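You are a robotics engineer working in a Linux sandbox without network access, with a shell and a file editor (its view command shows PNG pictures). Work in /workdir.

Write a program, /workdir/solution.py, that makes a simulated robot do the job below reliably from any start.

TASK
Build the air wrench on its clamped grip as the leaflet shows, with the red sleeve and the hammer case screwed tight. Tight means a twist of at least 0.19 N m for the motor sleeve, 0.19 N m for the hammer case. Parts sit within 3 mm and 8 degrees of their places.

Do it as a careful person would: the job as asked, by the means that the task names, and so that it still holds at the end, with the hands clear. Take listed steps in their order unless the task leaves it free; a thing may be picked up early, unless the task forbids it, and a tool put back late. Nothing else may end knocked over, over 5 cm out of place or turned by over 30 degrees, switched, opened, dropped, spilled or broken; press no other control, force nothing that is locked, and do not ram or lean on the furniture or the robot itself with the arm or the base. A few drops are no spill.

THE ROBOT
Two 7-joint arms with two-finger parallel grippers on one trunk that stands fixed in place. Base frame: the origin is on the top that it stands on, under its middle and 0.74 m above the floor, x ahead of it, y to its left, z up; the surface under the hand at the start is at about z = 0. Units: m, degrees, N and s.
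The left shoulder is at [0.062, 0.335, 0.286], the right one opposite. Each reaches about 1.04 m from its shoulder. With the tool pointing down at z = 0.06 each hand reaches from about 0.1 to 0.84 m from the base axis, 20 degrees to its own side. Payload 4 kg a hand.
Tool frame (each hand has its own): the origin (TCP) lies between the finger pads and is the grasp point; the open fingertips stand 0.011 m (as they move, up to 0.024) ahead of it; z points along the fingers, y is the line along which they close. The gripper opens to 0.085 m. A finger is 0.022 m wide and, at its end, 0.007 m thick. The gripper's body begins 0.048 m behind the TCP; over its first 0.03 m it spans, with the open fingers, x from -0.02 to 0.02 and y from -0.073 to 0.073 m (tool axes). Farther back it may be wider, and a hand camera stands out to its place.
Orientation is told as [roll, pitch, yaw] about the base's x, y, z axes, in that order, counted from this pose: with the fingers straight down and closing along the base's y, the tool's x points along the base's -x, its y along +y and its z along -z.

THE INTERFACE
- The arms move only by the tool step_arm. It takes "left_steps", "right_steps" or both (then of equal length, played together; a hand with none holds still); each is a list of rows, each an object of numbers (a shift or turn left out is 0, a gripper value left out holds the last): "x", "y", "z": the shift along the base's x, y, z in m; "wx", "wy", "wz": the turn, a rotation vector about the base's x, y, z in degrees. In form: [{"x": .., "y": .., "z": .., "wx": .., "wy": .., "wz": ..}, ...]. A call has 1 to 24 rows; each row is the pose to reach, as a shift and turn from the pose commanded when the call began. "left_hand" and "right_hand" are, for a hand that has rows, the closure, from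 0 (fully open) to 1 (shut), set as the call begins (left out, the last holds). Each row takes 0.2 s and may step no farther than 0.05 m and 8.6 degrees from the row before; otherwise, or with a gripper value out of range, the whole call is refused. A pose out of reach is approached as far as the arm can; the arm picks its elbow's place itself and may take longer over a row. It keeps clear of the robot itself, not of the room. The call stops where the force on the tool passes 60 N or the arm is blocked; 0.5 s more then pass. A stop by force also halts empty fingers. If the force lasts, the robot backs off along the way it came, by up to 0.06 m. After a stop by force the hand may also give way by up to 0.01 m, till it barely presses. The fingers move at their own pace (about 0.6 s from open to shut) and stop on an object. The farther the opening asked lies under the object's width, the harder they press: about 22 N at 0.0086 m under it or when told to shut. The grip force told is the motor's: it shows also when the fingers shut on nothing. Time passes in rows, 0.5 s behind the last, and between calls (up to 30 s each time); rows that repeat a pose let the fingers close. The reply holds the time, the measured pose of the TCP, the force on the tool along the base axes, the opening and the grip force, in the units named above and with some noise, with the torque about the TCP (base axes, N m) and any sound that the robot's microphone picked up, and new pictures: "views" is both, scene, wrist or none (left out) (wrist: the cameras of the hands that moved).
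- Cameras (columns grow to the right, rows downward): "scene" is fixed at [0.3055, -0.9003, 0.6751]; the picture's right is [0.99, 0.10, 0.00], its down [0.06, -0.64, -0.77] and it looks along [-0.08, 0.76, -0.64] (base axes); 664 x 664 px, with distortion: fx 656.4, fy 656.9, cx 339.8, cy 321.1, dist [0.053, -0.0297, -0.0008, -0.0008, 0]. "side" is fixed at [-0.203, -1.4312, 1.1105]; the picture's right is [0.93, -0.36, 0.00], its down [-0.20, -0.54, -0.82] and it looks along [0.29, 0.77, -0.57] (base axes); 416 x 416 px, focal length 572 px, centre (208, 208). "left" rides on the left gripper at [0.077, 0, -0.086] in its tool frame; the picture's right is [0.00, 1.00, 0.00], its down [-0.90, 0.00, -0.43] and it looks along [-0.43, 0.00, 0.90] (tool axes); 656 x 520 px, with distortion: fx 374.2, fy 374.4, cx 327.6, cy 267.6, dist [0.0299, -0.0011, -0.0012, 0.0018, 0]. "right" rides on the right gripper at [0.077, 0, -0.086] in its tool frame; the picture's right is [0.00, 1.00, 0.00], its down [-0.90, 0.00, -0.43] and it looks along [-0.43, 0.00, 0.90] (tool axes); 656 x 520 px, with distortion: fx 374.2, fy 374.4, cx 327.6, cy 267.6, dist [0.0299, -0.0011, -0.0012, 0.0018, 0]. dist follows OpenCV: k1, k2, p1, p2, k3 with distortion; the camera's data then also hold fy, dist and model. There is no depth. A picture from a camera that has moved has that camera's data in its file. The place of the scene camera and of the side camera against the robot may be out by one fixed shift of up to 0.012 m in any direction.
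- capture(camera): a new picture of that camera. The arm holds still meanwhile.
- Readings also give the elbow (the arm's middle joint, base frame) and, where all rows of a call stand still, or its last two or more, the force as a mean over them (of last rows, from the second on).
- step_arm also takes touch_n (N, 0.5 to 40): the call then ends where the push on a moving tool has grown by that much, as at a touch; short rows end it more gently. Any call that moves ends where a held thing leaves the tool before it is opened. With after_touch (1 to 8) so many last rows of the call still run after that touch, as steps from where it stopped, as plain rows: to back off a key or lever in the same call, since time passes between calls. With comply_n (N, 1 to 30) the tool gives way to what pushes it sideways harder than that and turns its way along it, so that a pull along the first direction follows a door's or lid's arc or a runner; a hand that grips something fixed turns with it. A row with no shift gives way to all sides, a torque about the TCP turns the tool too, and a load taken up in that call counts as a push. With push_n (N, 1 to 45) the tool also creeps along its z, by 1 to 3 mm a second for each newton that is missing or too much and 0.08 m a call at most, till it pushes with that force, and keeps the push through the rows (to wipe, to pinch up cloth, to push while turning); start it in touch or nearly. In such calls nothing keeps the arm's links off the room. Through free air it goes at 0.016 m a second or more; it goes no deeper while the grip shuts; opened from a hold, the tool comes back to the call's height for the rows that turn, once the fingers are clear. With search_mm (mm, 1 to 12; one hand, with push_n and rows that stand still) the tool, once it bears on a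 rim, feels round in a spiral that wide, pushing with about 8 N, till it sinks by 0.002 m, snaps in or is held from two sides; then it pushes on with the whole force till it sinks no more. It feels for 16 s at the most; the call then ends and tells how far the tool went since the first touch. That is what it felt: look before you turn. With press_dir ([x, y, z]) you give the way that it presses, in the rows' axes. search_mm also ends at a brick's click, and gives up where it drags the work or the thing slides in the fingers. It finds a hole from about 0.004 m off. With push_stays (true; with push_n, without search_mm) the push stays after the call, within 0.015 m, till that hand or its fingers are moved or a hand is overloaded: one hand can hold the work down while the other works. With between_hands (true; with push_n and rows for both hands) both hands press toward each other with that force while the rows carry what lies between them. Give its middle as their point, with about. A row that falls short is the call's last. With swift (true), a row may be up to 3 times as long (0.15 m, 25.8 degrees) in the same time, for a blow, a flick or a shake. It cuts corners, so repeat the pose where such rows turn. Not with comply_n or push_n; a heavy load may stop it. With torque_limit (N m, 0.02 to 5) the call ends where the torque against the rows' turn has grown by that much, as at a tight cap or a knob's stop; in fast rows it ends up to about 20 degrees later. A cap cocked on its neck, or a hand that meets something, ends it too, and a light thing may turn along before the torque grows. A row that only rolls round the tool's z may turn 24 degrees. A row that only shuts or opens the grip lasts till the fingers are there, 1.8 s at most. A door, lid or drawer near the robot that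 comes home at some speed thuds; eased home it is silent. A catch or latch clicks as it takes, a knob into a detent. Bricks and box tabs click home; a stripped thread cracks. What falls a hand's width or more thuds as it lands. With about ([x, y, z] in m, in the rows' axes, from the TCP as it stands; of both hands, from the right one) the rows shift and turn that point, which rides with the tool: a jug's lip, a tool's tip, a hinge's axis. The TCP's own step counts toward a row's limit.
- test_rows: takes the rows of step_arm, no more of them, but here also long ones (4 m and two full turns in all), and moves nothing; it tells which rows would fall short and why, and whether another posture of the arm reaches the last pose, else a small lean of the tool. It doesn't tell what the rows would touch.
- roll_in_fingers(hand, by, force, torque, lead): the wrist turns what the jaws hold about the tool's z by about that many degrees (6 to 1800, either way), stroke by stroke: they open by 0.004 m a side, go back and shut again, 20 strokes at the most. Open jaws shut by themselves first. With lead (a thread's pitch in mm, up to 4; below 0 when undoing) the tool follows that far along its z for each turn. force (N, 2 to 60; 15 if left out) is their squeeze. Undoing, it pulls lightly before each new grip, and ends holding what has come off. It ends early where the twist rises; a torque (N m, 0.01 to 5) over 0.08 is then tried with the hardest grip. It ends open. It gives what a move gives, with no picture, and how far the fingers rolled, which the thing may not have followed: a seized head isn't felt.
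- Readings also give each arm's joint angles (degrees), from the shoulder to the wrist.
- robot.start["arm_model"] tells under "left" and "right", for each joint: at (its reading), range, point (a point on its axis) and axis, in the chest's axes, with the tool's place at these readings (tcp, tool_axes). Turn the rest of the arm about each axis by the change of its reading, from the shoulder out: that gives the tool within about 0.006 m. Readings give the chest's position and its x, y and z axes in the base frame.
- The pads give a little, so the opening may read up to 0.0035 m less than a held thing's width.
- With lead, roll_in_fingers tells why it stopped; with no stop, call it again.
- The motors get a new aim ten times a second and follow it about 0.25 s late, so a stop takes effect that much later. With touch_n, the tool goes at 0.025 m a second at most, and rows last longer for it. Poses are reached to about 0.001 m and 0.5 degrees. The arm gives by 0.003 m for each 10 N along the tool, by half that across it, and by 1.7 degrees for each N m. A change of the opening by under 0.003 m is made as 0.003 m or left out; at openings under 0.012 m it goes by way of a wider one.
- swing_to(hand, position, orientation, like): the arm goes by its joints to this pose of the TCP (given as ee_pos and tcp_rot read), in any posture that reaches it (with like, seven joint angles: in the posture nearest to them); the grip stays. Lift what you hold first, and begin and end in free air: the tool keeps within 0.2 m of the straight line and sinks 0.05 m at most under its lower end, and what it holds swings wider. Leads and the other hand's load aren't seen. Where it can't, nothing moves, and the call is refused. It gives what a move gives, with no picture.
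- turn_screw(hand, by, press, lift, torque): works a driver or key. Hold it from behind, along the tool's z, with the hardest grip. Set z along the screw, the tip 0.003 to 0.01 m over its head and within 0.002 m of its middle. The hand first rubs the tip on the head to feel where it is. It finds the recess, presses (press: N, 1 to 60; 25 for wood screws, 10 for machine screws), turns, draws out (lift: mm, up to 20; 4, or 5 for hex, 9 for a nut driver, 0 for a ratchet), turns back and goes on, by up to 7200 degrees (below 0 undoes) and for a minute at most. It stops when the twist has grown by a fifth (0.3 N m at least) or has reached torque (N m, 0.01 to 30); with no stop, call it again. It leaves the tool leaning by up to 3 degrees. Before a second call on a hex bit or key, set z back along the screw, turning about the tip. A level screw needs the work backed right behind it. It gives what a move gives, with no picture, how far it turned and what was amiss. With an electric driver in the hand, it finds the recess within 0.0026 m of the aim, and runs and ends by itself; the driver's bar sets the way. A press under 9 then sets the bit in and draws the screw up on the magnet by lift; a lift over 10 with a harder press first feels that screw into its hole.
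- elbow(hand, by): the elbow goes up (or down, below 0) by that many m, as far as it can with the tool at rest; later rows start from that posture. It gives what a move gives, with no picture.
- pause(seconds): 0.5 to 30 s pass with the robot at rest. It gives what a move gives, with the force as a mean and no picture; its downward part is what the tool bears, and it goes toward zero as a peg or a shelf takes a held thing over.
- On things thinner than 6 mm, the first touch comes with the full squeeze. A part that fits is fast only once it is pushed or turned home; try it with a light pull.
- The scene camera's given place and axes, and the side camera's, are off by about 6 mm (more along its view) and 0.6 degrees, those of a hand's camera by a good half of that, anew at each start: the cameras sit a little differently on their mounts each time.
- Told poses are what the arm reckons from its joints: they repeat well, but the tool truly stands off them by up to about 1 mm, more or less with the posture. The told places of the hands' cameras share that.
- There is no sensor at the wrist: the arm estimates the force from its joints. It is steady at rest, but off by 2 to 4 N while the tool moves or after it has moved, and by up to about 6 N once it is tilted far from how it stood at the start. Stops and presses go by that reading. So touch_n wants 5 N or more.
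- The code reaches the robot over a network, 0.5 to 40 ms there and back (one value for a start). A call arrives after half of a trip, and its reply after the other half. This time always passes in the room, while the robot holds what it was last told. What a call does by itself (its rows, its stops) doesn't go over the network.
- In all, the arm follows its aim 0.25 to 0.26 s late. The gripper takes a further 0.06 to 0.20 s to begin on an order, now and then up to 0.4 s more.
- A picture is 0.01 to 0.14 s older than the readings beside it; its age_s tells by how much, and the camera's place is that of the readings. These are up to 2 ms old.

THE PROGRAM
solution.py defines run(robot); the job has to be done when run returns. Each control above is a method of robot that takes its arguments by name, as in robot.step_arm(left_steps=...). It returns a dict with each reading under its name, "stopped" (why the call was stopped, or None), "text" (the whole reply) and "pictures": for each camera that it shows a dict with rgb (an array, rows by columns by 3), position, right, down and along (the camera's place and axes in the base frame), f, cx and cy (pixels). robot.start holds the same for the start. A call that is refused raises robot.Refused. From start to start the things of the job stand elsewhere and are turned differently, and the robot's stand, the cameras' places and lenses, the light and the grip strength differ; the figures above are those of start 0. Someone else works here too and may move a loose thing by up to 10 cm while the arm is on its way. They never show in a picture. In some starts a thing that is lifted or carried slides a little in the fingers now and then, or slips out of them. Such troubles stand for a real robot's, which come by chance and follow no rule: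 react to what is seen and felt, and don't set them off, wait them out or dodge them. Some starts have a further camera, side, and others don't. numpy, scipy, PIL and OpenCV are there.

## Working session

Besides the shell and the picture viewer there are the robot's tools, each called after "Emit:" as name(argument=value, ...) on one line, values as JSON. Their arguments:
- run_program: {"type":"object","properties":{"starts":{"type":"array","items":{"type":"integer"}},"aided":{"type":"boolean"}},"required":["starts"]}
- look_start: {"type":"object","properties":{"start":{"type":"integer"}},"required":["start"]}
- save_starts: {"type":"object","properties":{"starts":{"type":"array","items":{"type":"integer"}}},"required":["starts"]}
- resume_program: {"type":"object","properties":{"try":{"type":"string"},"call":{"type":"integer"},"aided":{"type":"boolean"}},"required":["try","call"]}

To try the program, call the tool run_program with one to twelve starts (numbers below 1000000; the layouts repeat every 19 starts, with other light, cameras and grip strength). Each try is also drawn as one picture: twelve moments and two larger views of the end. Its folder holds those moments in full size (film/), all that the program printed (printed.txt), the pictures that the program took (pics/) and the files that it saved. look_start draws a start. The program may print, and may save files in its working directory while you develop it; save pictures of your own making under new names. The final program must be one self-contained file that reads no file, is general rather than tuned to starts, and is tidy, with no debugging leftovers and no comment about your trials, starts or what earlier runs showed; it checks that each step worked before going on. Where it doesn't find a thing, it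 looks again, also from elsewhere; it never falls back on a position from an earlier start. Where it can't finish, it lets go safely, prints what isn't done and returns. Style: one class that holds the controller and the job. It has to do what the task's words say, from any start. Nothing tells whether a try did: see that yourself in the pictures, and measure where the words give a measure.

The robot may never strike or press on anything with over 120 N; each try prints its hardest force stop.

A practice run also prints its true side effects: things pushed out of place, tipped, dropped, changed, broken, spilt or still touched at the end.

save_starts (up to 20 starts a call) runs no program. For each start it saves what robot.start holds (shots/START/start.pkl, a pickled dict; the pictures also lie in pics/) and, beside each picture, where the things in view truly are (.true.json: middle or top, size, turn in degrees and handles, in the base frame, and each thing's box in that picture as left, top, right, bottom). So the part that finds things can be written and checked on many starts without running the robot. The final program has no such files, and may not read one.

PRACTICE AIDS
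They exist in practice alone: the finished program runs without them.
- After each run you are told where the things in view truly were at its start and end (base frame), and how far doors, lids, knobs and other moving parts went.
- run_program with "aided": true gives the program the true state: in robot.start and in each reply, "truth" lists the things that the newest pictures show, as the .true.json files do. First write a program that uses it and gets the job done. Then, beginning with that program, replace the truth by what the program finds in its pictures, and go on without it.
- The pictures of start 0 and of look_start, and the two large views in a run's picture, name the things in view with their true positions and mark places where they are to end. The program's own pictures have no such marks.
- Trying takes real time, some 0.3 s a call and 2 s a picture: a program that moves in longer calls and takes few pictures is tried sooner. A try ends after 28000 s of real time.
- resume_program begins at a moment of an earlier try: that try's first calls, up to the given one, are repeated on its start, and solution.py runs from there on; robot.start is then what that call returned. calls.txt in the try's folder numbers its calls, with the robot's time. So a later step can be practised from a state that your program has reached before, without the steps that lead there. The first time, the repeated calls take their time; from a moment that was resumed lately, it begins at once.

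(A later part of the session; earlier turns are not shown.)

```bash
cd /workdir; cat src/50_job.py
```

```text
    # ------------------------------------------------------- getting to know

    def survey(self):
        """Pictures of the whole bench, by one hand after the other."""
        views = []
        for hand in sorted(HANDS, key=lambda hand: abs(self.aim[hand][1, 3])):
            self.park(hand)
        for hand, (outer, inner) in (("left", (0.26, 0.03)), ("right", (-0.42, -0.2))):
            for x, y, pitch in ((0.51, outer, -20), (0.51, inner, -20), (0.34, inner, 0), (0.34, outer, 0)):
                self.travel(hand, self.station(x, y, pitch=pitch), 0.085 if self.width(hand) < 0.08 else None)
                views.append(self.look(hand))
        return views

    def calibrate(self, hand, grip):
        """Looks at the grip from three rolls of the hand, to fit both its place and the camera's mount."""
        outward = bearing_of(grip[:3, 3] - self.arm[hand].shoulder) + 180
        views = []
        for roll in (-110, 0, 110):
            self.travel(hand, frame(grip[:3, 3] + [0, 0, 0.14], turn(Z, outward + roll) @ DOWN))
            views.append(self.look(hand))
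        grip, residual = self.fit_mount(hand, views, grip)
        self.log("calibrated", hand, grip[:3, 3] / MM, rotvec(grip[:3, :3]), residual)  #D
        if residual > 1.0:
            raise InterruptedError(f"the {hand} camera can't make out the grip")
        self.grip[hand] = frame(grip[:3, 3]) @ spin(bearing_of(grip[:3, 0]))

    def take_stock(self, views):
        self.parts = []
        self.map_room(views)
        self.room[self.room < 0.03] = 0
        self.find_parts(views, around(self.grip["left"][:3, 3], 0.62))
        self.map_room(views)
        places = [y for y in (0.5, 0.44, 0.38, 0.32) if (self.room * around([0.3, y], 0.17)).max() < 0.95]
        self.rest["left"] = self.station(0.4, max(places, default=0.26))
        self.parked.discard("left")
        self.log("stock", [sort.name for sort in self.wanted()])  #D

    def get_ready(self):
        views = self.survey()
        grip = self.find_grip(views)
        if grip is None:
            raise InterruptedError("the grip is not to be seen")
        self.grip = {hand: grip for hand in HANDS}
        self.take_stock(views)
        for hand in ("right", "left"):
            self.calibrate(hand, grip)
        self.take_stock(views)
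        return True

    def look_around(self, spot):
        """Views of a spot on the bench from two or three sides."""
        yaws, leans = np.array(list(product(range(0, 360, 20), (0, 15, 30, -15)))).T
        tools = frame([*spot[:2], 0], turn(Z, yaws) @ turn(Y, leans) @ DOWN) @ frame([0, 0, -0.2])
        obstacles = self.obstacles(self.heights() + 0.02)
        cost = self.crowding(tools, finger_skin(0.085, 0.085), obstacles)
        costs = {hand: self.strain(hand, tools, cost, obstacles) + 0.5 * (hand in self.parked) for hand in HANDS}
        hand = min(HANDS, key=lambda hand: np.sort(costs[hand])[:24].clip(None, 9).sum())
        cost, eyes, views = costs[hand], (tools @ self.mount[hand])[:, :3, 3], []
        while len(views) < 3 and np.isfinite(cost.min()):
            best = cost.argmin()
            cost[norm(eyes - eyes[best], axis=1) < 0.09] = np.inf
            self.travel(hand, tools[best], 0.085 if self.width(hand) < 0.08 else None)
            views.append(self.look(hand))
        return views

    def seek(self, needed):
        """Looks for what is missing where it was last, and for a needed sort on all of the bench."""
        start = self.grip["left"][:3, 3] if self.trail is None else self.trail
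        spots = np.mgrid[0.14:0.7:0.17, -0.6:0.61:0.17].reshape(2, -1).T
        spots = sorted(spots[self.room[cells_of(spots)] < 0.2], key=lambda spot: norm(spot - start[:2]))
        for spot in [start] + spots:
            self.log("SEEK", [sort.name for sort in self.wanted()], np.array(spot) / MM)  #D
            views = self.look_around(spot)
            if views:
                self.verify(views)
                self.find_parts(views, around(spot, 0.19), tumbled=True)
            if needed not in self.wanted() or any(part.sort is needed for part in self.parts):
                break
        self.trail = None

    def verify(self, views):
        """Strikes off the parts that these views show not to be where they were."""
        for part in list(self.parts):
            middle = middle_of(part)
            others = [(p.sort, p.T) for p in self.parts if p is not part] + self.stack("left")
            showing = [view for view in self.views_of(views, middle)
                       if not any(hidden(body.tubes, apply(inv(T), [middle]), apply(inv(T), self.camera(view)[:3, 3]))[0]
                                  for body, T in others)]
            if len(showing) > 1:
                T, score = self.settle(part, showing, 0.002, self.turns_for(part, 4))
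                if score < 0.15:
                    self.log("  GONE", part.sort.name, score, middle / MM)  #D
                    self.parts.remove(part)

    # -------------------------------------------------------------- picking

    def refresh(self, hand, part):
        """Measures a part again from close by."""
        view = self.look(hand)
        T, score = self.settle(part, [view], 0.004, self.turns_for(part, 10))
        if score < 0.3 and part.sort.period and upright(part):
            T, score = max((T, score), self.settle(part, [view], 0.004, self.turns_for(part, 90)), key=lambda pair: pair[1])
        self.log("  seen", part.sort.name, score, (T[:3, 3] - part.T[:3, 3]) / MM, rotvec(T[:3, :3] @ part.T[:3, :3].T))  #D
        if score < 0.17:
            self.parts.remove(part)
            self.phantoms.append(part)
            self.trail = middle_of(part)
            raise InterruptedError(f"the {part.sort.name} is not where it was")
        twist, part.T = rotvec(T[:3, :3] @ part.T[:3, :3].T), T
        if norm(twist) > 15:
            raise InterruptedError(f"the {part.sort.name} is turned")

    def take(self, part, pick):
        """Closes in on a part, grips it and lifts it."""
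        hand, sort, width = pick.hand, part.sort, pick.hold.width
        tool = part.T @ pick.offset
        out = self.way_out(tool)
        tips = apply(tool, finger_skin(pick.opening, width))
        above = (points_of(part) @ out).max() - (tips @ out).min() + 0.004
        grazes = tips[:, 2].min() < points_of(part)[:, 2].min() + 0.0015
        part.failures.append((hand, tool[:3, :3]))
        self.travel(hand, shifted(tool, out * above + Z * 0.022), pick.opening)
        self.refresh(hand, part)
        tool = part.T @ pick.offset
        self.move(hand, shifted(tool, out * above), 0.01)
        self.trim(hand, shifted(tool, out * above), 0.0006)
        touched = self.nudge(hand, -out * (above - 0.003 * grazes), stride=0.005, touch_n=10)
        if grazes and not touched and self.nudge(hand, -out * 0.006, stride=0.001, touch_n=7):
            self.nudge(hand, out * 0.0005)
        self.log("  at", (self.pose(hand)[:3, 3] - tool[:3, 3]) / MM, grazes, touched)  #D
        if (self.pose(hand)[:3, 3] - tool[:3, 3]) @ out > 0.003:
            self.trail = middle_of(part)
            raise InterruptedError(f"the fingers met something at the {sort.name}")
        self.nudge(hand, 0, opening=0)
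        slack = inv(self.pose(hand)) @ tool
        T = frame(slack[:3, 3] * [1, 0, 1], turn(Y, rotvec(slack[:3, :3])[1])) @ pick.T
        self.log("  shut", self.width(hand) / MM, slack[:3, 3] / MM, np.array(self.state[hand + "_ft_force"]))  #D
        self.parts.remove(part)
        self.held = record(hand=hand, sort=sort, T=T, hold=pick.hold, width=width)
        if abs(self.width(hand) - width) > 0.0025:
            self.phantoms.append(part)
        self.check_hold()
        if self.nudge(hand, Z * 0.03, stride=0.005, touch_n=20):
            self.phantoms.append(part)
            self.nudge(hand, Z * (tool[2, 3] - self.aim[hand][2, 3]))
            self.let_go()
            self.trail = middle_of(part)
            raise InterruptedError(f"the {sort.name} doesn't come up")

    def let_go(self):
        held, self.held = self.held, None
        self.nudge(held.hand, 0, opening=max(0.013, held.width + 0.008))

    def measure_held(self, view):
        """Finds out whether the part has slid or pivoted in the fingers."""
        held, sort = self.held, self.held.sort
        if not sort.sides:
            return
        T, axes = view.tool @ held.T, view.tool[:3, :3]
        pivot, roll = apply(T, held.hold.centre), 1 if sort.period else 0
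        best = self.fit(sort, T, [view], [0.0004, 0.0002, 0.0004, 0.1, 0.7, roll], axes=axes)[0]
        least = self.score(sort, best, [view]) + 0.05
        self.log("  held", least - 0.05)  #D
        down = unit(-Z + axes[:, 1] * axes[2, 1])
        for slide, degrees in product((0, 0.002, 0.004, 0.007), (0, -5, 5, -10, 10, -16, 16)):
            trial = shifted(turned(T, turn(axes[:, 1], degrees), pivot), down * slide)
            trial = self.fit(sort, trial, [view], [0.0005, 0.0002, 0.0015, 0.1, 3, roll], (3, 2, 1.5), axes)[0]
            score = self.score(sort, trial, [view]) - 0.002 * abs(degrees)
            if score > least:
                least, held.T = score, inv(view.tool) @ trial
                best = trial  #D
        if least > self.score(sort, best, [view]) - 0.04 and not np.allclose(view.tool @ held.T, T): self.log("  SLID", least, axes.T @ (apply(best, held.hold.centre) - pivot) / MM, axes.T @ rotvec(best[:3, :3] @ T[:3, :3].T))  #D

    def set_down(self, target):
        hand = self.held.hand
        self.travel(hand, shifted(target.T @ inv(self.held.T), Z * 0.035))
        self.measure_held(self.look(hand))
        tool = target.T @ inv(self.held.T)
        self.move(hand, shifted(tool, Z * 0.01), 0.01)
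        touched = self.nudge(hand, -Z * 0.016, stride=0.0015, touch_n=7)
        self.log("  down", touched, (self.pose(hand)[:3, 3] - tool[:3, 3]) / MM, np.array(self.state[hand + "_ft_force"]))  #D
        self.let_go()
        self.parts.append(target)
        self.nudge(hand, Z * (points_of(target)[:, 2].max() + 0.005), stride=0.012)

    def put_away(self):
        """Sets what the hand holds down on the open bench."""
        held, obstacles = self.held, self.obstacles(self.heights(), self.bench)
        for way in self.stations(held.sort):
            for target in self.free_places(held, held.sort, way, obstacles)[:1]:
                self.set_down(target)
                return
        raise RuntimeError(f"there is no place for the {held.sort.name}")

    def choose(self, step):
        """The part to take next and how: one for this step, or else one that is in its way."""
        if self.trail is not None or not any(part.sort is step.sort for part in self.parts):
            self.seek(step.sort)
        parts = [part for part in self.parts if part.sort is step.sort]
        if not parts:
            raise RuntimeError(f"the {step.sort.name} is nowhere to be seen")
        options = [(part, pick) for part in parts for pick in [self.best_plan(part, step)] if pick]
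        if options:
            return min(options, key=lambda option: option[1].cost)
        places = np.array([*map(middle_of, parts), self.grip["left"][:3, 3]])[:, :2]
        nearness = [(norm(middle_of(part)[:2] - places, axis=1).min(), part) for part in self.parts if part not in parts]
        for distance, part in sorted(nearness, key=lambda pair: pair[0]):
            pick = distance < 0.16 and self.clearing(part)
            if pick:
                return part, pick
        self.parts.remove(parts[0])
        self.phantoms.append(parts[0])
        self.trail = middle_of(parts[0])
        raise InterruptedError(f"the {step.sort.name} can't be reached")

    def make_room(self):
        """Moves off a part that the growing work would shut in; whether there is none left."""
        grip = self.grip["left"]
        for part in self.parts:
            if norm((middle_of(part) - grip[:3, 3])[:2]) < 0.1 + part.sort.radius and not part.laid_out:
                last = max(k for k, step in enumerate(self.steps) if step.sort is part.sort)
                work = [(GRIP, grip)] + [(step.sort, grip @ step.seat) for step in self.steps[:last]]
                picks = self.picks(part, self.obstacles(self.heights(part, work), self.bench), part.sort.holds[:1], np.zeros_like)
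                pick = (not picks or picks[0].cost > 3) and self.clearing(part)
                if pick:
                    self.carry_out(part, pick, None)
                    return False
        return True

    # ------------------------------------------------------------- building

    def level(self):
        """How high the held part stands in the grip's frame."""
        return (inv(self.grip[self.held.hand]) @ self.pose(self.held.hand) @ self.held.T)[2, 3]

    def sight(self, view, step):
        """Measures the part that the next one goes into; how far it stands from where it was taken to be."""
        host, grip = step.host, self.grip[view.hand]
        body, T = (host.sort, grip @ host.seat) if host else (GRIP, grip)
        screens = [pair for pair in self.stack(view.hand) if not np.allclose(pair[1], T)]
        screens.append((self.held.sort, view.tool @ self.held.T))
        found, match = self.fit(body, T, [view], [0.001, 0.001, 0, 0, 0, 3 * step.rides], screens=screens)
        self.log("  sight", match, (found[:3, 3] - T[:3, 3]) / MM, rotvec(found[:3, :3] @ T[:3, :3].T))  #D
        if match < 0.25:
            return np.zeros(3)
        if step.rides:
            for other in self.steps:
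                if other is host or other.rides and other.host is host:
                    other.seat = spin(rotvec(found[:3, :3] @ T[:3, :3].T)[2]) @ other.seat
        return found[:3, 3] - T[:3, 3]

    def feel(self, hand):
        """Presses down and feels round for the way in."""
        self.state = self.robot.step_arm(**{hand + "_steps": [{"z": 0.0}] * 3}, push_n=10, search_mm=2.5,
                                         press_dir=[0, 0, -1])
        self.aim[hand] = self.pose(hand)
        self.log("  search", self.level() / MM, self.state["stopped"], self.state["text"][-100:])  #D
        self.check_hold()

    def feed(self, step, seat):
        """Lowers the held part into its place, feeling for the way where it meets an edge; whether it got there."""
        hand = self.held.hand
        tool = shifted(seat, Z * (step.entry - step.seat[2, 3])) @ inv(self.held.T)
        self.move(hand, shifted(tool, Z * 0.006), 0.008)
        self.trim(hand, tool, 0.0003)
        for twist in (0, 0, 4, -8) if step.sort.period else (0, 0, 0):
            if twist:
                self.move(hand, shifted(turned(self.aim[hand], turn(Z, twist), seat[:3, 3]), Z * 0.002))
            touched = self.nudge(hand, -Z * (self.level() - step.free + 0.004 * step.bears), stride=0.003, touch_n=8)
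            self.log("  in", touched, self.level() / MM, "want", step.free / MM, (self.pose(hand)[:2, 3] - tool[:2, 3]) / MM, np.array(self.state[hand + "_ft_force"]))  #D
            if self.level() > step.free + 0.0025:
                self.look(hand)  #D
                self.feel(hand)
            if self.level() < step.free + 0.0025:
                if not step.bears and self.level() < step.free - 0.001:
                    self.nudge(hand, Z * (step.free - self.level()), stride=0.003)
                return True
        return False

    def screw(self, step):
        """Screws the held part down; whether the twist rose to a good deal more than is asked."""
        hand, self.held = self.held.hand, None
        for _ in range(4):
            self.state = self.robot.roll_in_fingers(hand=hand, by=1800, force=15, torque=TIGHT, lead=step.lead)
            self.aim[hand] = self.pose(hand)
            self.log("  screw", self.pose(hand)[2, 3] / MM, self.state["stopped"], self.state["text"][-150:].replace("\n", " "))  #D
            if "torque asked for" in (self.state["stopped"] or ""):
                return True
        return False

    def proud(self, hand, step):
        """How far a part that was let go stands over its seat, as the camera shows it; None if it isn't seen."""
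        view, seat = self.look(hand), self.grip[hand] @ step.seat
        rises = np.arange(-2, 32) * MM
        scores = np.array([self.align(step.sort, shifted(seat, Z * rise), [view], 0.0008, 0.0004, self.stack(hand))[1]
                           for rise in rises])
        seated = scores[:5].max()
        self.log("  check", seated, rises[scores[:5].argmax()] / MM, "else", scores[6:].max(), rises[6 + scores[6:].argmax()] / MM)  #D
        if scores.max() > seated + 0.08 and scores.max() > 0.2:
            return rises[scores.argmax()]
        return 0.0 if seated > 0.12 else None

    def press(self, hand, step, rise):
        """Presses a part home with the fingertips; how far its top then stands over where it belongs."""
        sort, grip = step.sort, self.grip[hand]
        opening = max(0.0, sort.holds[0].width - 0.011)
        top = (grip @ step.seat)[2, 3] + sort.height + fingertip(opening)
        tool = self.aim[hand]
        self.move(hand, frame([*tool[:2, 3], top + rise + 0.015], tool[:3, :3]), 0.01, opening)
        self.nudge(hand, -Z * (rise + 0.018), stride=0.002, touch_n=8)
        excess = self.pose(hand)[2, 3] - top
        self.log("  PRESS", rise / MM, excess / MM)  #D
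        self.nudge(hand, Z * 0.04, stride=0.012)
        return excess

    def insert(self, step):
        """Builds the held part in, and sees that it sits."""
        held, hand, sort = self.held, self.held.hand, step.sort
        obstacles = self.obstacles(self.heights(None, self.stack("left")[:1]) * self.off_axis())
        symmetry = self.best_seat(held, step, obstacles)[1]
        for _ in range(2):
            hover = shifted(self.grip[hand] @ step.seat @ symmetry, Z * (step.entry + 0.025 - step.seat[2, 3]))
            self.travel(hand, hover @ inv(held.T))
            view = self.look(hand)
            self.measure_held(view)
            offset = self.sight(view, step)
            if self.feed(step, shifted(self.grip[hand] @ step.seat @ symmetry, offset)):
                break
            self.nudge(hand, Z * (step.entry + 0.025 - self.level()), stride=0.004)
        else:
            raise InterruptedError(f"the {sort.name} doesn't go in")
        if not step.lead:
            self.let_go()
        elif not self.screw(step):
            raise RuntimeError(f"the {sort.name} doesn't come tight")
        top = (self.grip[hand] @ step.seat)[2, 3] + sort.height
        self.nudge(hand, Z * max(0.02, top + 0.06 - self.aim[hand][2, 3]), stride=0.012)
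        self.nudge(hand, 0, opening=max(0.05, self.width(hand)))
        rise = self.proud(hand, step)
        if rise and step.pitches == (0,) and not step.lead:
            self.press(hand, step, rise)
        step.done = True

    def carry_out(self, part, pick, step):
        self.log("PICK", part.sort.name, math.degrees(math.acos(np.clip(part.T[2, 2], -1, 1))), middle_of(part) / MM, pick.hand, pick.hold.width / MM, pick.grasp, pick.cost, pick.opening / MM, pick.target and middle_of(pick.target) / MM)  #D
        self.take(part, pick)
        if pick.target:
            self.set_down(pick.target)
        else:
            self.insert(step)

    def advance(self, step):
        """One pick towards a step; whether the step is done."""
        self.carry_out(*self.choose(step), step)
        return step.done

    def recover(self):
        """After a mishap: the hand goes up, and puts down what it still holds."""
        for hand in HANDS:
            if hand not in self.parked:
                holds = self.held and self.held.hand == hand
                if not holds and self.width(hand) < 0.08:
                    self.robot.step_arm(**{hand + "_steps": [{"z": 0.0}], hand + "_hand": max(0.0, 0.85 - self.width(hand) / 0.085)})
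                self.nudge(hand, Z * 0.04, stride=0.01)
        if self.held:
            self.put_away()

    def persist(self, action, attempts):
        """Repeats an action, recovering from each mishap, till it tells that it is done."""
        mishap = None
        for _ in range(attempts):
            try:
                if mishap:
                    self.recover()
                    mishap = None
                if action():
                    return
            except InterruptedError as trouble:
                mishap = trouble
                self.log("MISHAP", mishap)  #D
                print("Trying again:", mishap)
        raise RuntimeError(str(mishap or "no attempt led anywhere"))

    def withdraw(self):
        for hand in sorted(HANDS, key=lambda hand: hand in self.parked):
            self.park(hand)
        return True

    def build(self):
        try:
            self.persist(self.get_ready, 3)
            self.persist(self.make_room, 12)
            for step in self.steps:
                self.persist(lambda: self.advance(step), 16)
        except RuntimeError as reason:
            self.log("FAILED", reason)  #D
            print(f"Gave up: {reason}. Not built in:", ", ".join(step.sort.name for step in self.steps if not step.done))
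        try:
            self.persist(lambda: self.put_away() if self.held else self.withdraw(), 4)
        except RuntimeError as reason:
            print("The hands are not clear:", reason)


def run(robot):
    Builder(robot).build()
```

```bash
cd /workdir; ls dev; cat dev/rv.py; cat dev/dry.py; cat dev/build.py; ls runs
```

```text
__pycache__
build.py
cal12.pkl
cal8.pkl
calall.py
calfix.py
calfix2.py
calfix3.py
calfix4.py
calfix5.py
calfix6.py
calfix7.py
calpad.py
cam.py
core0.py
dettest.py
dimfit.py
dry.py
eng.py
kin.py
lg.sh
mont.py
mounts.pkl
none0.pkl
none6.pkl
nonetest.py
obs.pkl
partdims.py
partdims2.py
plantest.py
rb.py
rect.py
rv.py
show.py
sol.py
survey0.py
t.py
t.txt
t0.txt
t1.py
t2.py
top.py
from dimfit import *
KN={k.name:k for k in KINDS}
def load(run,st,ns=None):
    out={}
    with open(f'/workdir/runs/{run:03d}_start{st}/views.pkl','rb') as f:
        while True:
            try: d=pickle.load(f)
            except Exception: break
            if ns is None or d['n'] in ns: out[d['n']]=d
    return out
def view(d):
    b=mk(); b.mount=d['mount']; b.grip=d['grip']; b.bench=d['bench']; rgb=cv2.imdecode(d['jpg'],1)
    v=b.make_view(dict(rgb=rgb,f=d['focal'][0],fy=d['focal'][1],cx=d['centre'][0],cy=d['centre'][1],dist=d['dist']),d['hand'],d['tool'],d['width'],STAND); v.soft=rgb
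    return b,v
def part(d,name,near=None):
    c=[p for p in d['parts'] if p[0]==name]; return min(c,key=lambda p:norm(p[2][:3,3]-d['tool'][:3,3]))
if __name__=='__main__':
    run,st=int(sys.argv[1]),int(sys.argv[2]); ns=list(map(int,sys.argv[3:])); D=load(run,st,ns)
    grid([view(D[n])[1].soft for n in ns],n=3 if len(ns)!=4 else 2,s=1 if len(ns)<5 else .8)
def seen_views(run,st,name,key='seen'):
    L=open(f'/workdir/runs/{run:03d}_start{st}/log.txt').read().split('\n'); ns=[int(L[k-1].split()[-1]) for k,l in enumerate(L) if f'  {key} {name}' in l]
    return list(load(run,st,ns).values())
def bake(d):
    b,v=view(d); v.tool0=v.tool; v.tool=v.tool@d['mount'][d['hand']]@inv(N0); return v
"dry run: perfect kinematics, stubbed vision; catches typos, counts detours"
from plantest import *
import os
class Sim:
    class Refused(Exception): pass
    def __init__(s,b): s.b=b; s.st=dict(b.robot.start); s.T={h:b.pose(h) for h in HANDS}; s.n=0
    def out(s,h,stop=None):
        T=s.T[h]; s.st[h+'_ee_pos']=T[:3,3].tolist(); s.st[h+'_tcp_rot']=Rotation.from_matrix(T[:3,:3]@DOWN).as_euler('xyz',degrees=True).tolist()
        s.st[h+'_joint angles']=s.b.postures(h,T[None])[0][0].tolist(); s.st.update(stopped=stop,text='',time=s.st['time']+1); return dict(s.st)
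    def step_arm(s,**k):
        h='left' if 'left_steps' in k else 'right'; r=k[h+'_steps']; assert len(r)<=24; r=r[-1]
        s.T[h]=twisted(s.T[h],np.array([r.get(a,0) for a in('x','y','z','wx','wy','wz')]))
        if h+'_hand' in k: s.st[h+'_gripper_width']=.085*(1-k[h+'_hand']) if k[h+'_hand']<1 else s.w
        return s.out(h)
    def swing_to(s,hand,position,orientation,like): s.T[hand]=frame(position,Rotation.from_euler('xyz',orientation,degrees=True).as_matrix()@DOWN); return s.out(hand)
    def roll_in_fingers(s,hand,**k): return s.out(hand,'torque asked for')
    def capture(s,camera): s.n+=1; return dict(s.st)
os.chdir('/workdir/dev')
for st in map(int,sys.argv[1:]):
    b=setup(st); sim=Sim(b); b.robot=sim; L=[]; t0=time.time()
    b.log=lambda *a:L.append(' '.join(map(str,a))); b.save=lambda v:None; b.get_ready=lambda:True
    for h in HANDS: b.park(h)
    b.fit=lambda body,T,*a,**k:(T,.6); b.align=lambda body,T,*a,**k:(T,.5)
    take=b.take
    def tk(p,k): sim.w=k.hold.width; take(p,k)
    b.take=tk; b.build(); print(st,all(s.done for s in b.steps),sim.n,'looks %.0fs'%(time.time()-t0),[l[:60] for l in L if any(w in l for w in('DETOUR','MISHAP','FAILED','STOP'))])
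    if st==0: print([b.look_around(np.array(p)).__len__() for p in([.14,-.3],[.3,0],[.65,.5],[.14,0.05],[.65,-.6])])
import glob,re,sys
def text(): return ''.join(open(f).read() for f in sorted(glob.glob('/workdir/src/*.py')))
t=text()
open('/workdir/dev/sol.py','w').write(t)
if 'final' in sys.argv:
    t=''.join(l for l in t.splitlines(True) if not l.rstrip().endswith('#D'))
    open('/workdir/solution.py','w').write(t)
elif 'run' in sys.argv:
    open('/workdir/solution.py','w').write(t)
002_start0
003_start0
004_start0
005_start0
005_start1
005_start2
005_start3
006_start0
007_start0
007_start12
008_start0
009_start0
009_start1
009_start10
009_start11
009_start2
009_start3
009_start4
009_start5
009_start6
009_start7
009_start8
009_start9
010_start0
010_start1
010_start8
011_start0
011_start1
011_start12
011_start13
011_start14
011_start15
011_start16
011_start17
011_start18
011_start3
```

View /workdir/my/leaf.png

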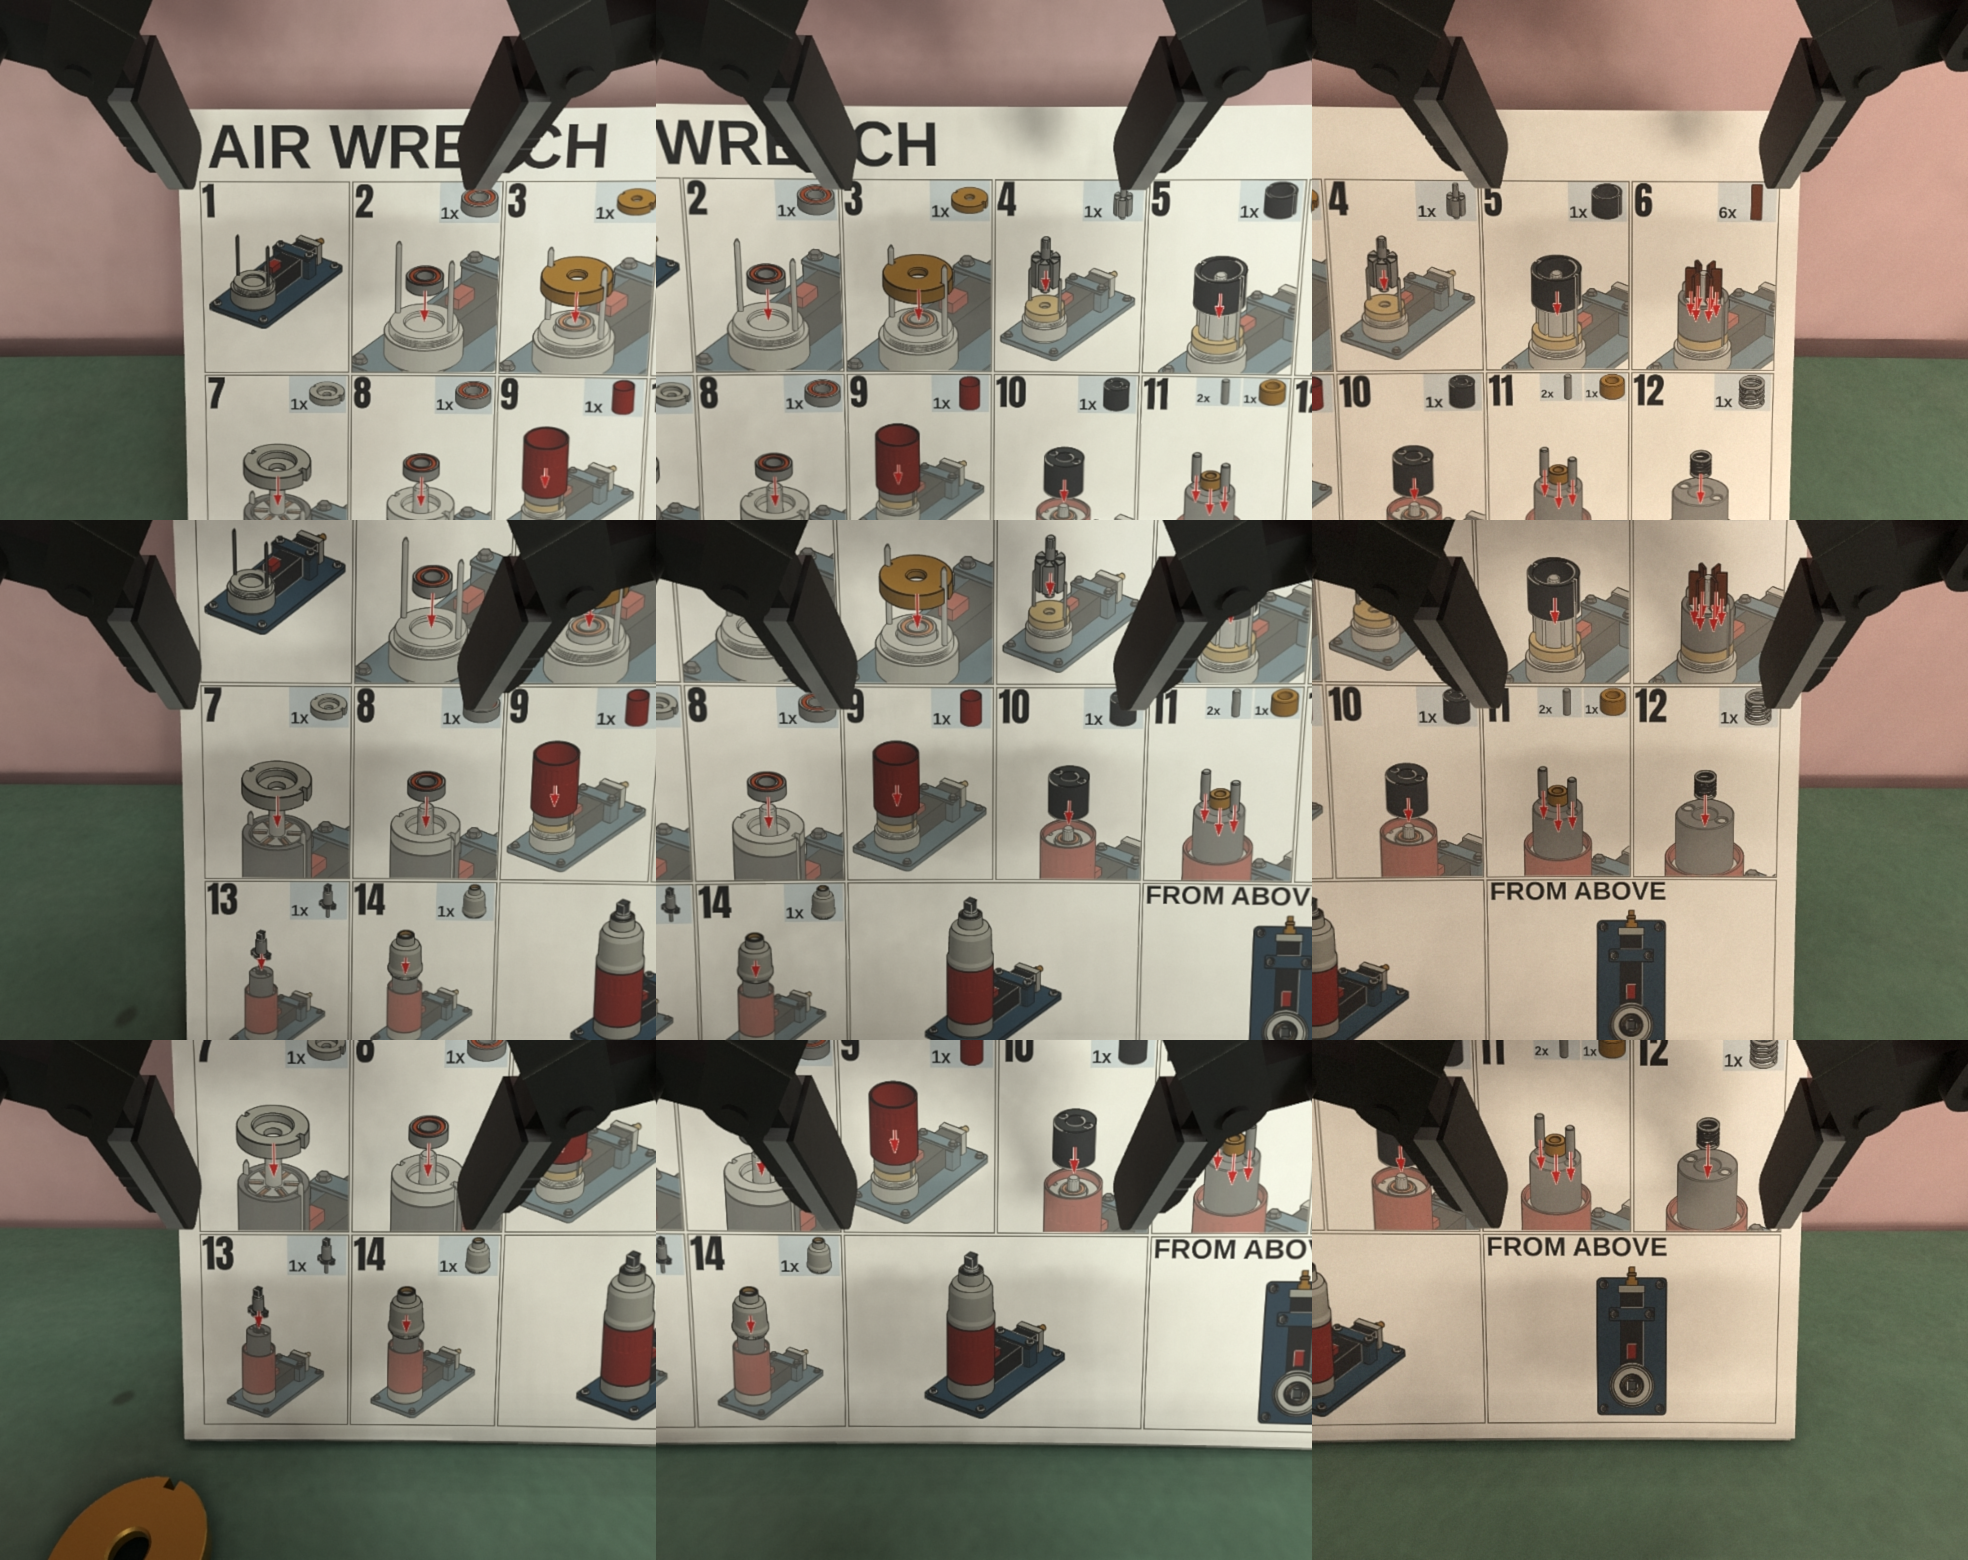

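```bash
cd /workdir; for s in 0 1 3 12 13 14 15 16 17 18; do echo "== $s"; grep -n -A40 "PICK sleeve" runs/011_start$s/log.txt | grep -E "PICK|  in |screw|FAILED|search|seen|held|SLID|check" | cut -c1-170 | head -14; done
```

```text
== 0
258:470 PICK sleeve 0.00 [304.4 -302.2 40.4] left 60.00 [110.0 0.0 0.0] 0.54 73.00 None
261-474   seen sleeve 0.44 [-0.1 -0.2 0.0] [0.0 0.0 0.0]
267-486   held 0.40
272-496   in True 37.32 want 37.00 [0.4 -0.4] [-1.8 0.2 0.7]
273-559   screw 104.90 None 449, 0.7061] chest position: [0.0001, 0.0001, 0.2855] chest axes: [[1.0, 0.0, 0.0], [0.0, 1.0, 0.0], [0.0, 0.0, 1.0]] fingers rolled: 920.0 st
274-585   screw 104.50 the twist at the wrist rose to the torque asked for xes: [[1.0, 0.0, 0.0], [0.0, 1.0, 0.0], [0.0, 0.0, 1.0]] fingers rolled: 143.0 strokes: 3 stopp
276-587   check 0.41 -2.00 else 0.35 4.00
277-587 PICK cage 0.00 [187.7 -281.4 21.2] left 44.00 [210.0 0.0 0.0] 2.34 57.00 None
280-596   seen cage 0.48 [0.3 -0.1 0.0] [0.0 0.0 -0.1]
286-607   held 0.55
289-610   in True 108.62 want 108.50 [0.2 -0.1] [-0.5 -0.3 -0.8]
291-614   check 0.51 0.00 else 0.41 4.00
292-614 PICK pin 0.00 [422.3 -165.1 14.0] left 8.00 [130.0 0.0 0.0] 0.42 21.00 None
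295-619   seen pin 0.41 [-0.6 -0.7 0.0] [0.0 0.0 0.0]
== 1
299:557 PICK sleeve 90.00 [311.5 -529.6 29.4] right 60.00 [250.0 -55.0 0.0] 14.72 73.00 [260.0 40.0 40.4]
303-567   seen sleeve 0.60 [-80.3 13.7 0.0] [0.0 0.0 -180.0]
305:570 PICK sleeve 90.00 [311.9 -530.5 29.4] right 60.00 [90.0 90.0 0.0] 6.09 73.00 [260.0 140.0 29.4]
308-579   seen sleeve 0.48 [-0.2 0.1 0.0] [-0.0 -0.0 0.0]
314-593   held 0.37
316:600 PICK sleeve 90.00 [260.0 140.0 29.4] right 60.00 [270.0 -50.0 0.0] 9.50 73.00 [260.0 40.0 40.4]
319-606   seen sleeve 0.54 [4.6 -1.0 0.0] [0.0 -0.0 0.0]
331-625 MISHAP the right arm was held up
334-631   held 0.12
336:638 PICK sleeve 0.00 [260.0 40.0 40.4] right 60.00 [0.0 0.0 0.0] 0.01 73.00 None
339-642   seen sleeve 0.04 [-1.7 4.1 0.0] [0.0 0.0 0.0]
349:659 PICK sleeve 90.00 [272.9 32.4 29.4] right 60.00 [270.0 -50.0 0.0] 10.49 73.00 [260.0 40.0 40.4]
352-668   seen sleeve 0.57 [0.5 -0.8 0.0] [0.0 0.0 -0.1]
366:700 PICK sleeve 90.00 [287.3 21.2 29.4] right 60.00 [270.0 -50.0 0.0] 10.50 73.00 [260.0 40.0 40.4]
== 3
== 12
295:600 PICK sleeve 90.00 [81.4 -161.1 29.4] right 60.00 [90.0 45.0 0.0] 10.48 73.00 [120.0 200.0 40.4]
298-605   seen sleeve 0.19 [0.3 0.4 0.0] [0.0 0.0 0.0]
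304-621   held 0.04
305-621   SLID 0.09 [-0.1 -0.0 0.2] [-0.0 5.2 -0.0]
307:629 PICK sleeve 0.00 [120.0 200.0 40.4] right 60.00 [60.0 0.0 0.0] 1.79 73.00 None
310-636   seen sleeve 0.43 [1.3 -3.6 0.0] [0.0 0.0 0.0]
317-648   held 0.41
321-657   in True 37.34 want 37.00 [-0.0 0.7] [-0.5 -0.1 -0.1]
322-720   screw 106.00 None 0.0489, 0.599] chest position: [-0.0, 0.0001, 0.2858] chest axes: [[1.0, 0.0, 0.0], [0.0, 1.0, 0.0], [0.0, 0.0, 1.0]] fingers rolled: 920.0 st
323-746   screw 105.30 the twist at the wrist rose to the torque asked for xes: [[1.0, 0.0, 0.0], [0.0, 1.0, 0.0], [0.0, 0.0, 1.0]] fingers rolled: 143.0 strokes: 3 stopp
325-748   check 0.42 1.00 else 0.33 4.00
326-748 PICK cage 0.00 [256.0 -51.0 21.2] right 44.00 [230.0 0.0 0.0] 0.28 57.00 None
329-756   seen cage 0.50 [0.7 0.3 0.0] [0.0 0.0 0.8]
335-770   held 0.47
== 13
237:438 PICK sleeve 90.00 [251.1 -215.3 29.4] left 60.00 [270.0 -90.0 0.0] 6.29 73.00 [140.0 -160.0 29.4]
240-448   seen sleeve 0.04 [81.9 20.5 0.0] [0.0 0.0 170.5]
250:469 PICK sleeve 90.00 [156.6 -249.0 29.4] left 60.00 [270.0 -45.0 0.0] 9.76 73.00 [260.0 40.0 40.4]
253-476   seen sleeve 0.60 [-0.4 -0.1 0.0] [-0.0 -0.0 -0.0]
259-495   held 0.56
261:502 PICK sleeve 0.00 [260.0 40.0 40.4] left 60.00 [220.0 0.0 0.0] 0.02 73.00 None
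264-506   seen sleeve 0.48 [0.8 0.3 0.0] [0.0 0.0 0.0]
270-517   held 0.43
275-527   in True 37.22 want 37.00 [-0.8 0.5] [-2.4 0.6 0.4]
276-590   screw 104.40 None -0.344, 0.706] chest position: [0.0001, -0.0, 0.2858] chest axes: [[1.0, 0.0, 0.0], [0.0, 1.0, 0.0], [0.0, 0.0, 1.0]] fingers rolled: 920.0 st
277-615   screw 105.20 the twist at the wrist rose to the torque asked for xes: [[1.0, 0.0, 0.0], [0.0, 1.0, 0.0], [0.0, 0.0, 1.0]] fingers rolled: 144.0 strokes: 3 stopp
279-617   check 0.44 -2.00 else 0.35 4.00
280-617 PICK cage 0.00 [607.2 -347.4 21.2] right 44.00 [130.0 0.0 0.0] 1.13 57.00 None
284-630   seen cage 0.49 [-0.6 -0.3 0.0] [0.0 0.0 -0.0]
== 14
230:428 PICK sleeve 90.00 [617.5 -370.8 29.4] right 60.00 [270.0 -55.0 0.0] 12.23 73.00 [260.0 40.0 40.4]
234-439   seen sleeve 0.60 [-0.3 -0.3 0.0] [-0.0 -0.0 -0.0]
240-463   held 0.49
242:470 PICK sleeve 0.00 [260.0 40.0 40.4] right 60.00 [0.0 0.0 0.0] 0.01 73.00 None
245-474   seen sleeve 0.39 [0.9 -0.3 0.0] [0.0 0.0 0.0]
251-485   held 0.40
255-493   in False 34.91 want 37.00 [0.1 0.8] [0.0 0.5 4.3]
256-557   screw 107.90 None 638, 0.6119] chest position: [0.0001, 0.0001, 0.2858] chest axes: [[1.0, 0.0, 0.0], [0.0, 1.0, 0.0], [0.0, 0.0, 1.0]] fingers rolled: 950.0 st
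257-616   screw 109.50 None 559, 0.6051] chest position: [0.0001, 0.0001, 0.2858] chest axes: [[1.0, 0.0, 0.0], [0.0, 1.0, 0.0], [0.0, 0.0, 1.0]] fingers rolled: 720.0 st
258-689   screw 112.30 None 0591, 0.607] chest position: [0.0001, 0.0001, 0.2858] chest axes: [[1.0, 0.0, 0.0], [0.0, 1.0, 0.0], [0.0, 0.0, 1.0]] fingers rolled: 900.0 st
259-748   screw 113.10 None 0562, 0.606] chest position: [0.0001, 0.0001, 0.2858] chest axes: [[1.0, 0.0, 0.0], [0.0, 1.0, 0.0], [0.0, 0.0, 1.0]] fingers rolled: 720.0 st
260-748 FAILED the sleeve doesn't come tight
== 15
235:426 PICK sleeve 90.00 [131.8 -0.1 29.4] left 60.00 [90.0 50.0 0.0] 11.26 73.00 [540.0 300.0 40.4]
238-431   seen sleeve 0.37 [-0.7 -0.3 0.0] [0.0 -0.0 -0.1]
246-451   held 0.29
247-451   SLID 0.38 [-2.2 0.0 2.1] [0.0 0.2 0.0]
249:458 PICK sleeve 0.00 [540.0 300.0 40.4] left 60.00 [120.0 0.0 0.0] 0.02 73.00 None
252-469   seen sleeve 0.40 [-0.5 1.1 0.0] [0.0 0.0 0.0]
258-481   held 0.38
262-490   in False 34.23 want 37.00 [-0.4 -0.0] [1.0 2.7 1.8]
263-553   screw 107.80 None .344, 0.706] chest position: [0.0001, 0.0001, 0.2857] chest axes: [[1.0, 0.0, 0.0], [0.0, 1.0, 0.0], [0.0, 0.0, 1.0]] fingers rolled: 940.0 st
264-625   screw 112.60 None .344, 0.706] chest position: [0.0001, 0.0001, 0.2857] chest axes: [[1.0, 0.0, 0.0], [0.0, 1.0, 0.0], [0.0, 0.0, 1.0]] fingers rolled: 900.0 st
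265-696   screw 116.60 None .344, 0.706] chest position: [0.0001, 0.0001, 0.2857] chest axes: [[1.0, 0.0, 0.0], [0.0, 1.0, 0.0], [0.0, 0.0, 1.0]] fingers rolled: 900.0 st
266-768   screw 118.20 None .344, 0.706] chest position: [0.0001, 0.0001, 0.2857] chest axes: [[1.0, 0.0, 0.0], [0.0, 1.0, 0.0], [0.0, 0.0, 1.0]] fingers rolled: 900.0 st
267-768 FAILED the sleeve doesn't come tight
== 16
262:496 PICK sleeve 90.00 [373.6 -373.2 29.4] left 60.00 [270.0 -45.0 0.0] 9.65 73.00 [260.0 40.0 40.4]
265-504   seen sleeve 0.59 [0.1 0.2 0.0] [-0.0 -0.0 -0.1]
273-524   held 0.55
275:531 PICK sleeve 0.00 [260.0 40.0 40.4] left 60.00 [220.0 0.0 0.0] 0.02 73.00 None
278-535   seen sleeve 0.45 [0.6 -0.6 0.0] [0.0 0.0 0.0]
284-546   held 0.41
287-554   in True 37.39 want 37.00 [0.4 0.3] [-1.3 1.3 -2.4]
288-617   screw 104.40 None 7, -0.3442, 0.706] chest position: [0.0, 0.0, 0.2858] chest axes: [[1.0, 0.0, 0.0], [0.0, 1.0, 0.0], [0.0, 0.0, 1.0]] fingers rolled: 920.0 st
289-643   screw 103.90 the twist at the wrist rose to the torque asked for xes: [[1.0, 0.0, 0.0], [0.0, 1.0, 0.0], [0.0, 0.0, 1.0]] fingers rolled: 143.0 strokes: 3 stopp
291-645   check 0.41 0.00 else 0.35 4.00
292-645 PICK cage 0.00 [305.0 -214.6 21.2] left 44.00 [190.0 0.0 0.0] 0.78 57.00 None
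295-653   seen cage 0.43 [1.1 0.0 0.0] [0.0 0.0 0.1]
301-664   held 0.53
306-670   in True 108.89 want 108.50 [-0.2 -0.5] [-0.9 0.4 -4.0]
== 17
265:536 PICK sleeve 90.00 [213.2 -142.0 29.4] left 60.00 [280.0 -55.0 0.0] 12.49 73.00 [120.0 -160.0 40.4]
269-547   seen sleeve 0.59 [1.7 0.6 0.0] [-0.0 0.0 -0.7]
275-565   held 0.53
277:572 PICK sleeve 0.00 [120.0 -160.0 40.4] left 60.00 [200.0 0.0 0.0] 0.02 73.00 None
280-576   seen sleeve 0.42 [-0.2 -0.5 0.0] [0.0 0.0 0.0]
286-586   held 0.39
291-596   in True 37.02 want 37.00 [0.1 0.1] [-1.3 1.4 2.1]
292-659   screw 104.80 None .3432, 0.706] chest position: [-0.0002, -0.0, 0.2857] chest axes: [[1.0, 0.0, 0.0], [0.0, 1.0, 0.0], [0.0, 0.0, 1.0]] fingers rolled: 940.0 st
293-685   screw 104.60 the twist at the wrist rose to the torque asked for xes: [[1.0, 0.0, 0.0], [0.0, 1.0, 0.0], [0.0, 0.0, 1.0]] fingers rolled: 119.0 strokes: 3 stopp
295-687   check 0.41 0.00 else 0.34 4.00
296-687 PICK cage 0.00 [132.6 26.1 21.2] left 44.00 [120.0 0.0 0.0] 0.94 57.00 None
299-695   seen cage 0.46 [-1.4 1.7 0.0] [0.0 0.0 0.4]
305-708   held 0.51
310-714   in True 108.22 want 108.50 [-0.4 -0.1] [-1.8 -1.6 -2.1]
== 18
249:453 PICK sleeve 90.00 [215.9 -136.7 29.4] left 60.00 [270.0 -90.0 0.0] 7.08 73.00 [140.0 -160.0 29.4]
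253-464   seen sleeve 0.45 [0.3 -0.6 0.0] [0.0 -0.0 -0.2]
261-478   held 0.34
263:485 PICK sleeve 90.00 [140.0 -160.0 29.4] left 60.00 [270.0 -55.0 0.0] 9.71 73.00 [140.0 -160.0 40.4]
266-490   seen sleeve 0.57 [3.8 -0.4 0.0] [-0.0 -0.0 0.1]
272-507   held 0.43
274:514 PICK sleeve 0.00 [140.0 -160.0 40.4] left 60.00 [140.0 0.0 0.0] 0.01 73.00 None
277-520   seen sleeve 0.42 [0.4 -0.4 0.0] [0.0 0.0 0.0]
285-532   held 0.39
288-540   in True 37.32 want 37.00 [-0.2 0.0] [-1.3 -0.8 0.1]
289-602   screw 105.90 None 45, 0.7061] chest position: [0.0001, -0.0001, 0.2858] chest axes: [[1.0, 0.0, 0.0], [0.0, 1.0, 0.0], [0.0, 0.0, 1.0]] fingers rolled: 920.0 st
290-628   screw 106.20 the twist at the wrist rose to the torque asked for xes: [[1.0, 0.0, 0.0], [0.0, 1.0, 0.0], [0.0, 0.0, 1.0]] fingers rolled: 143.0 strokes: 3 stopp
292-631   check 0.39 -1.00 else 0.34 4.00
293-631 PICK cage 0.00 [138.7 39.1 21.2] left 44.00 [40.0 0.0 0.0] 0.30 57.00 None
```

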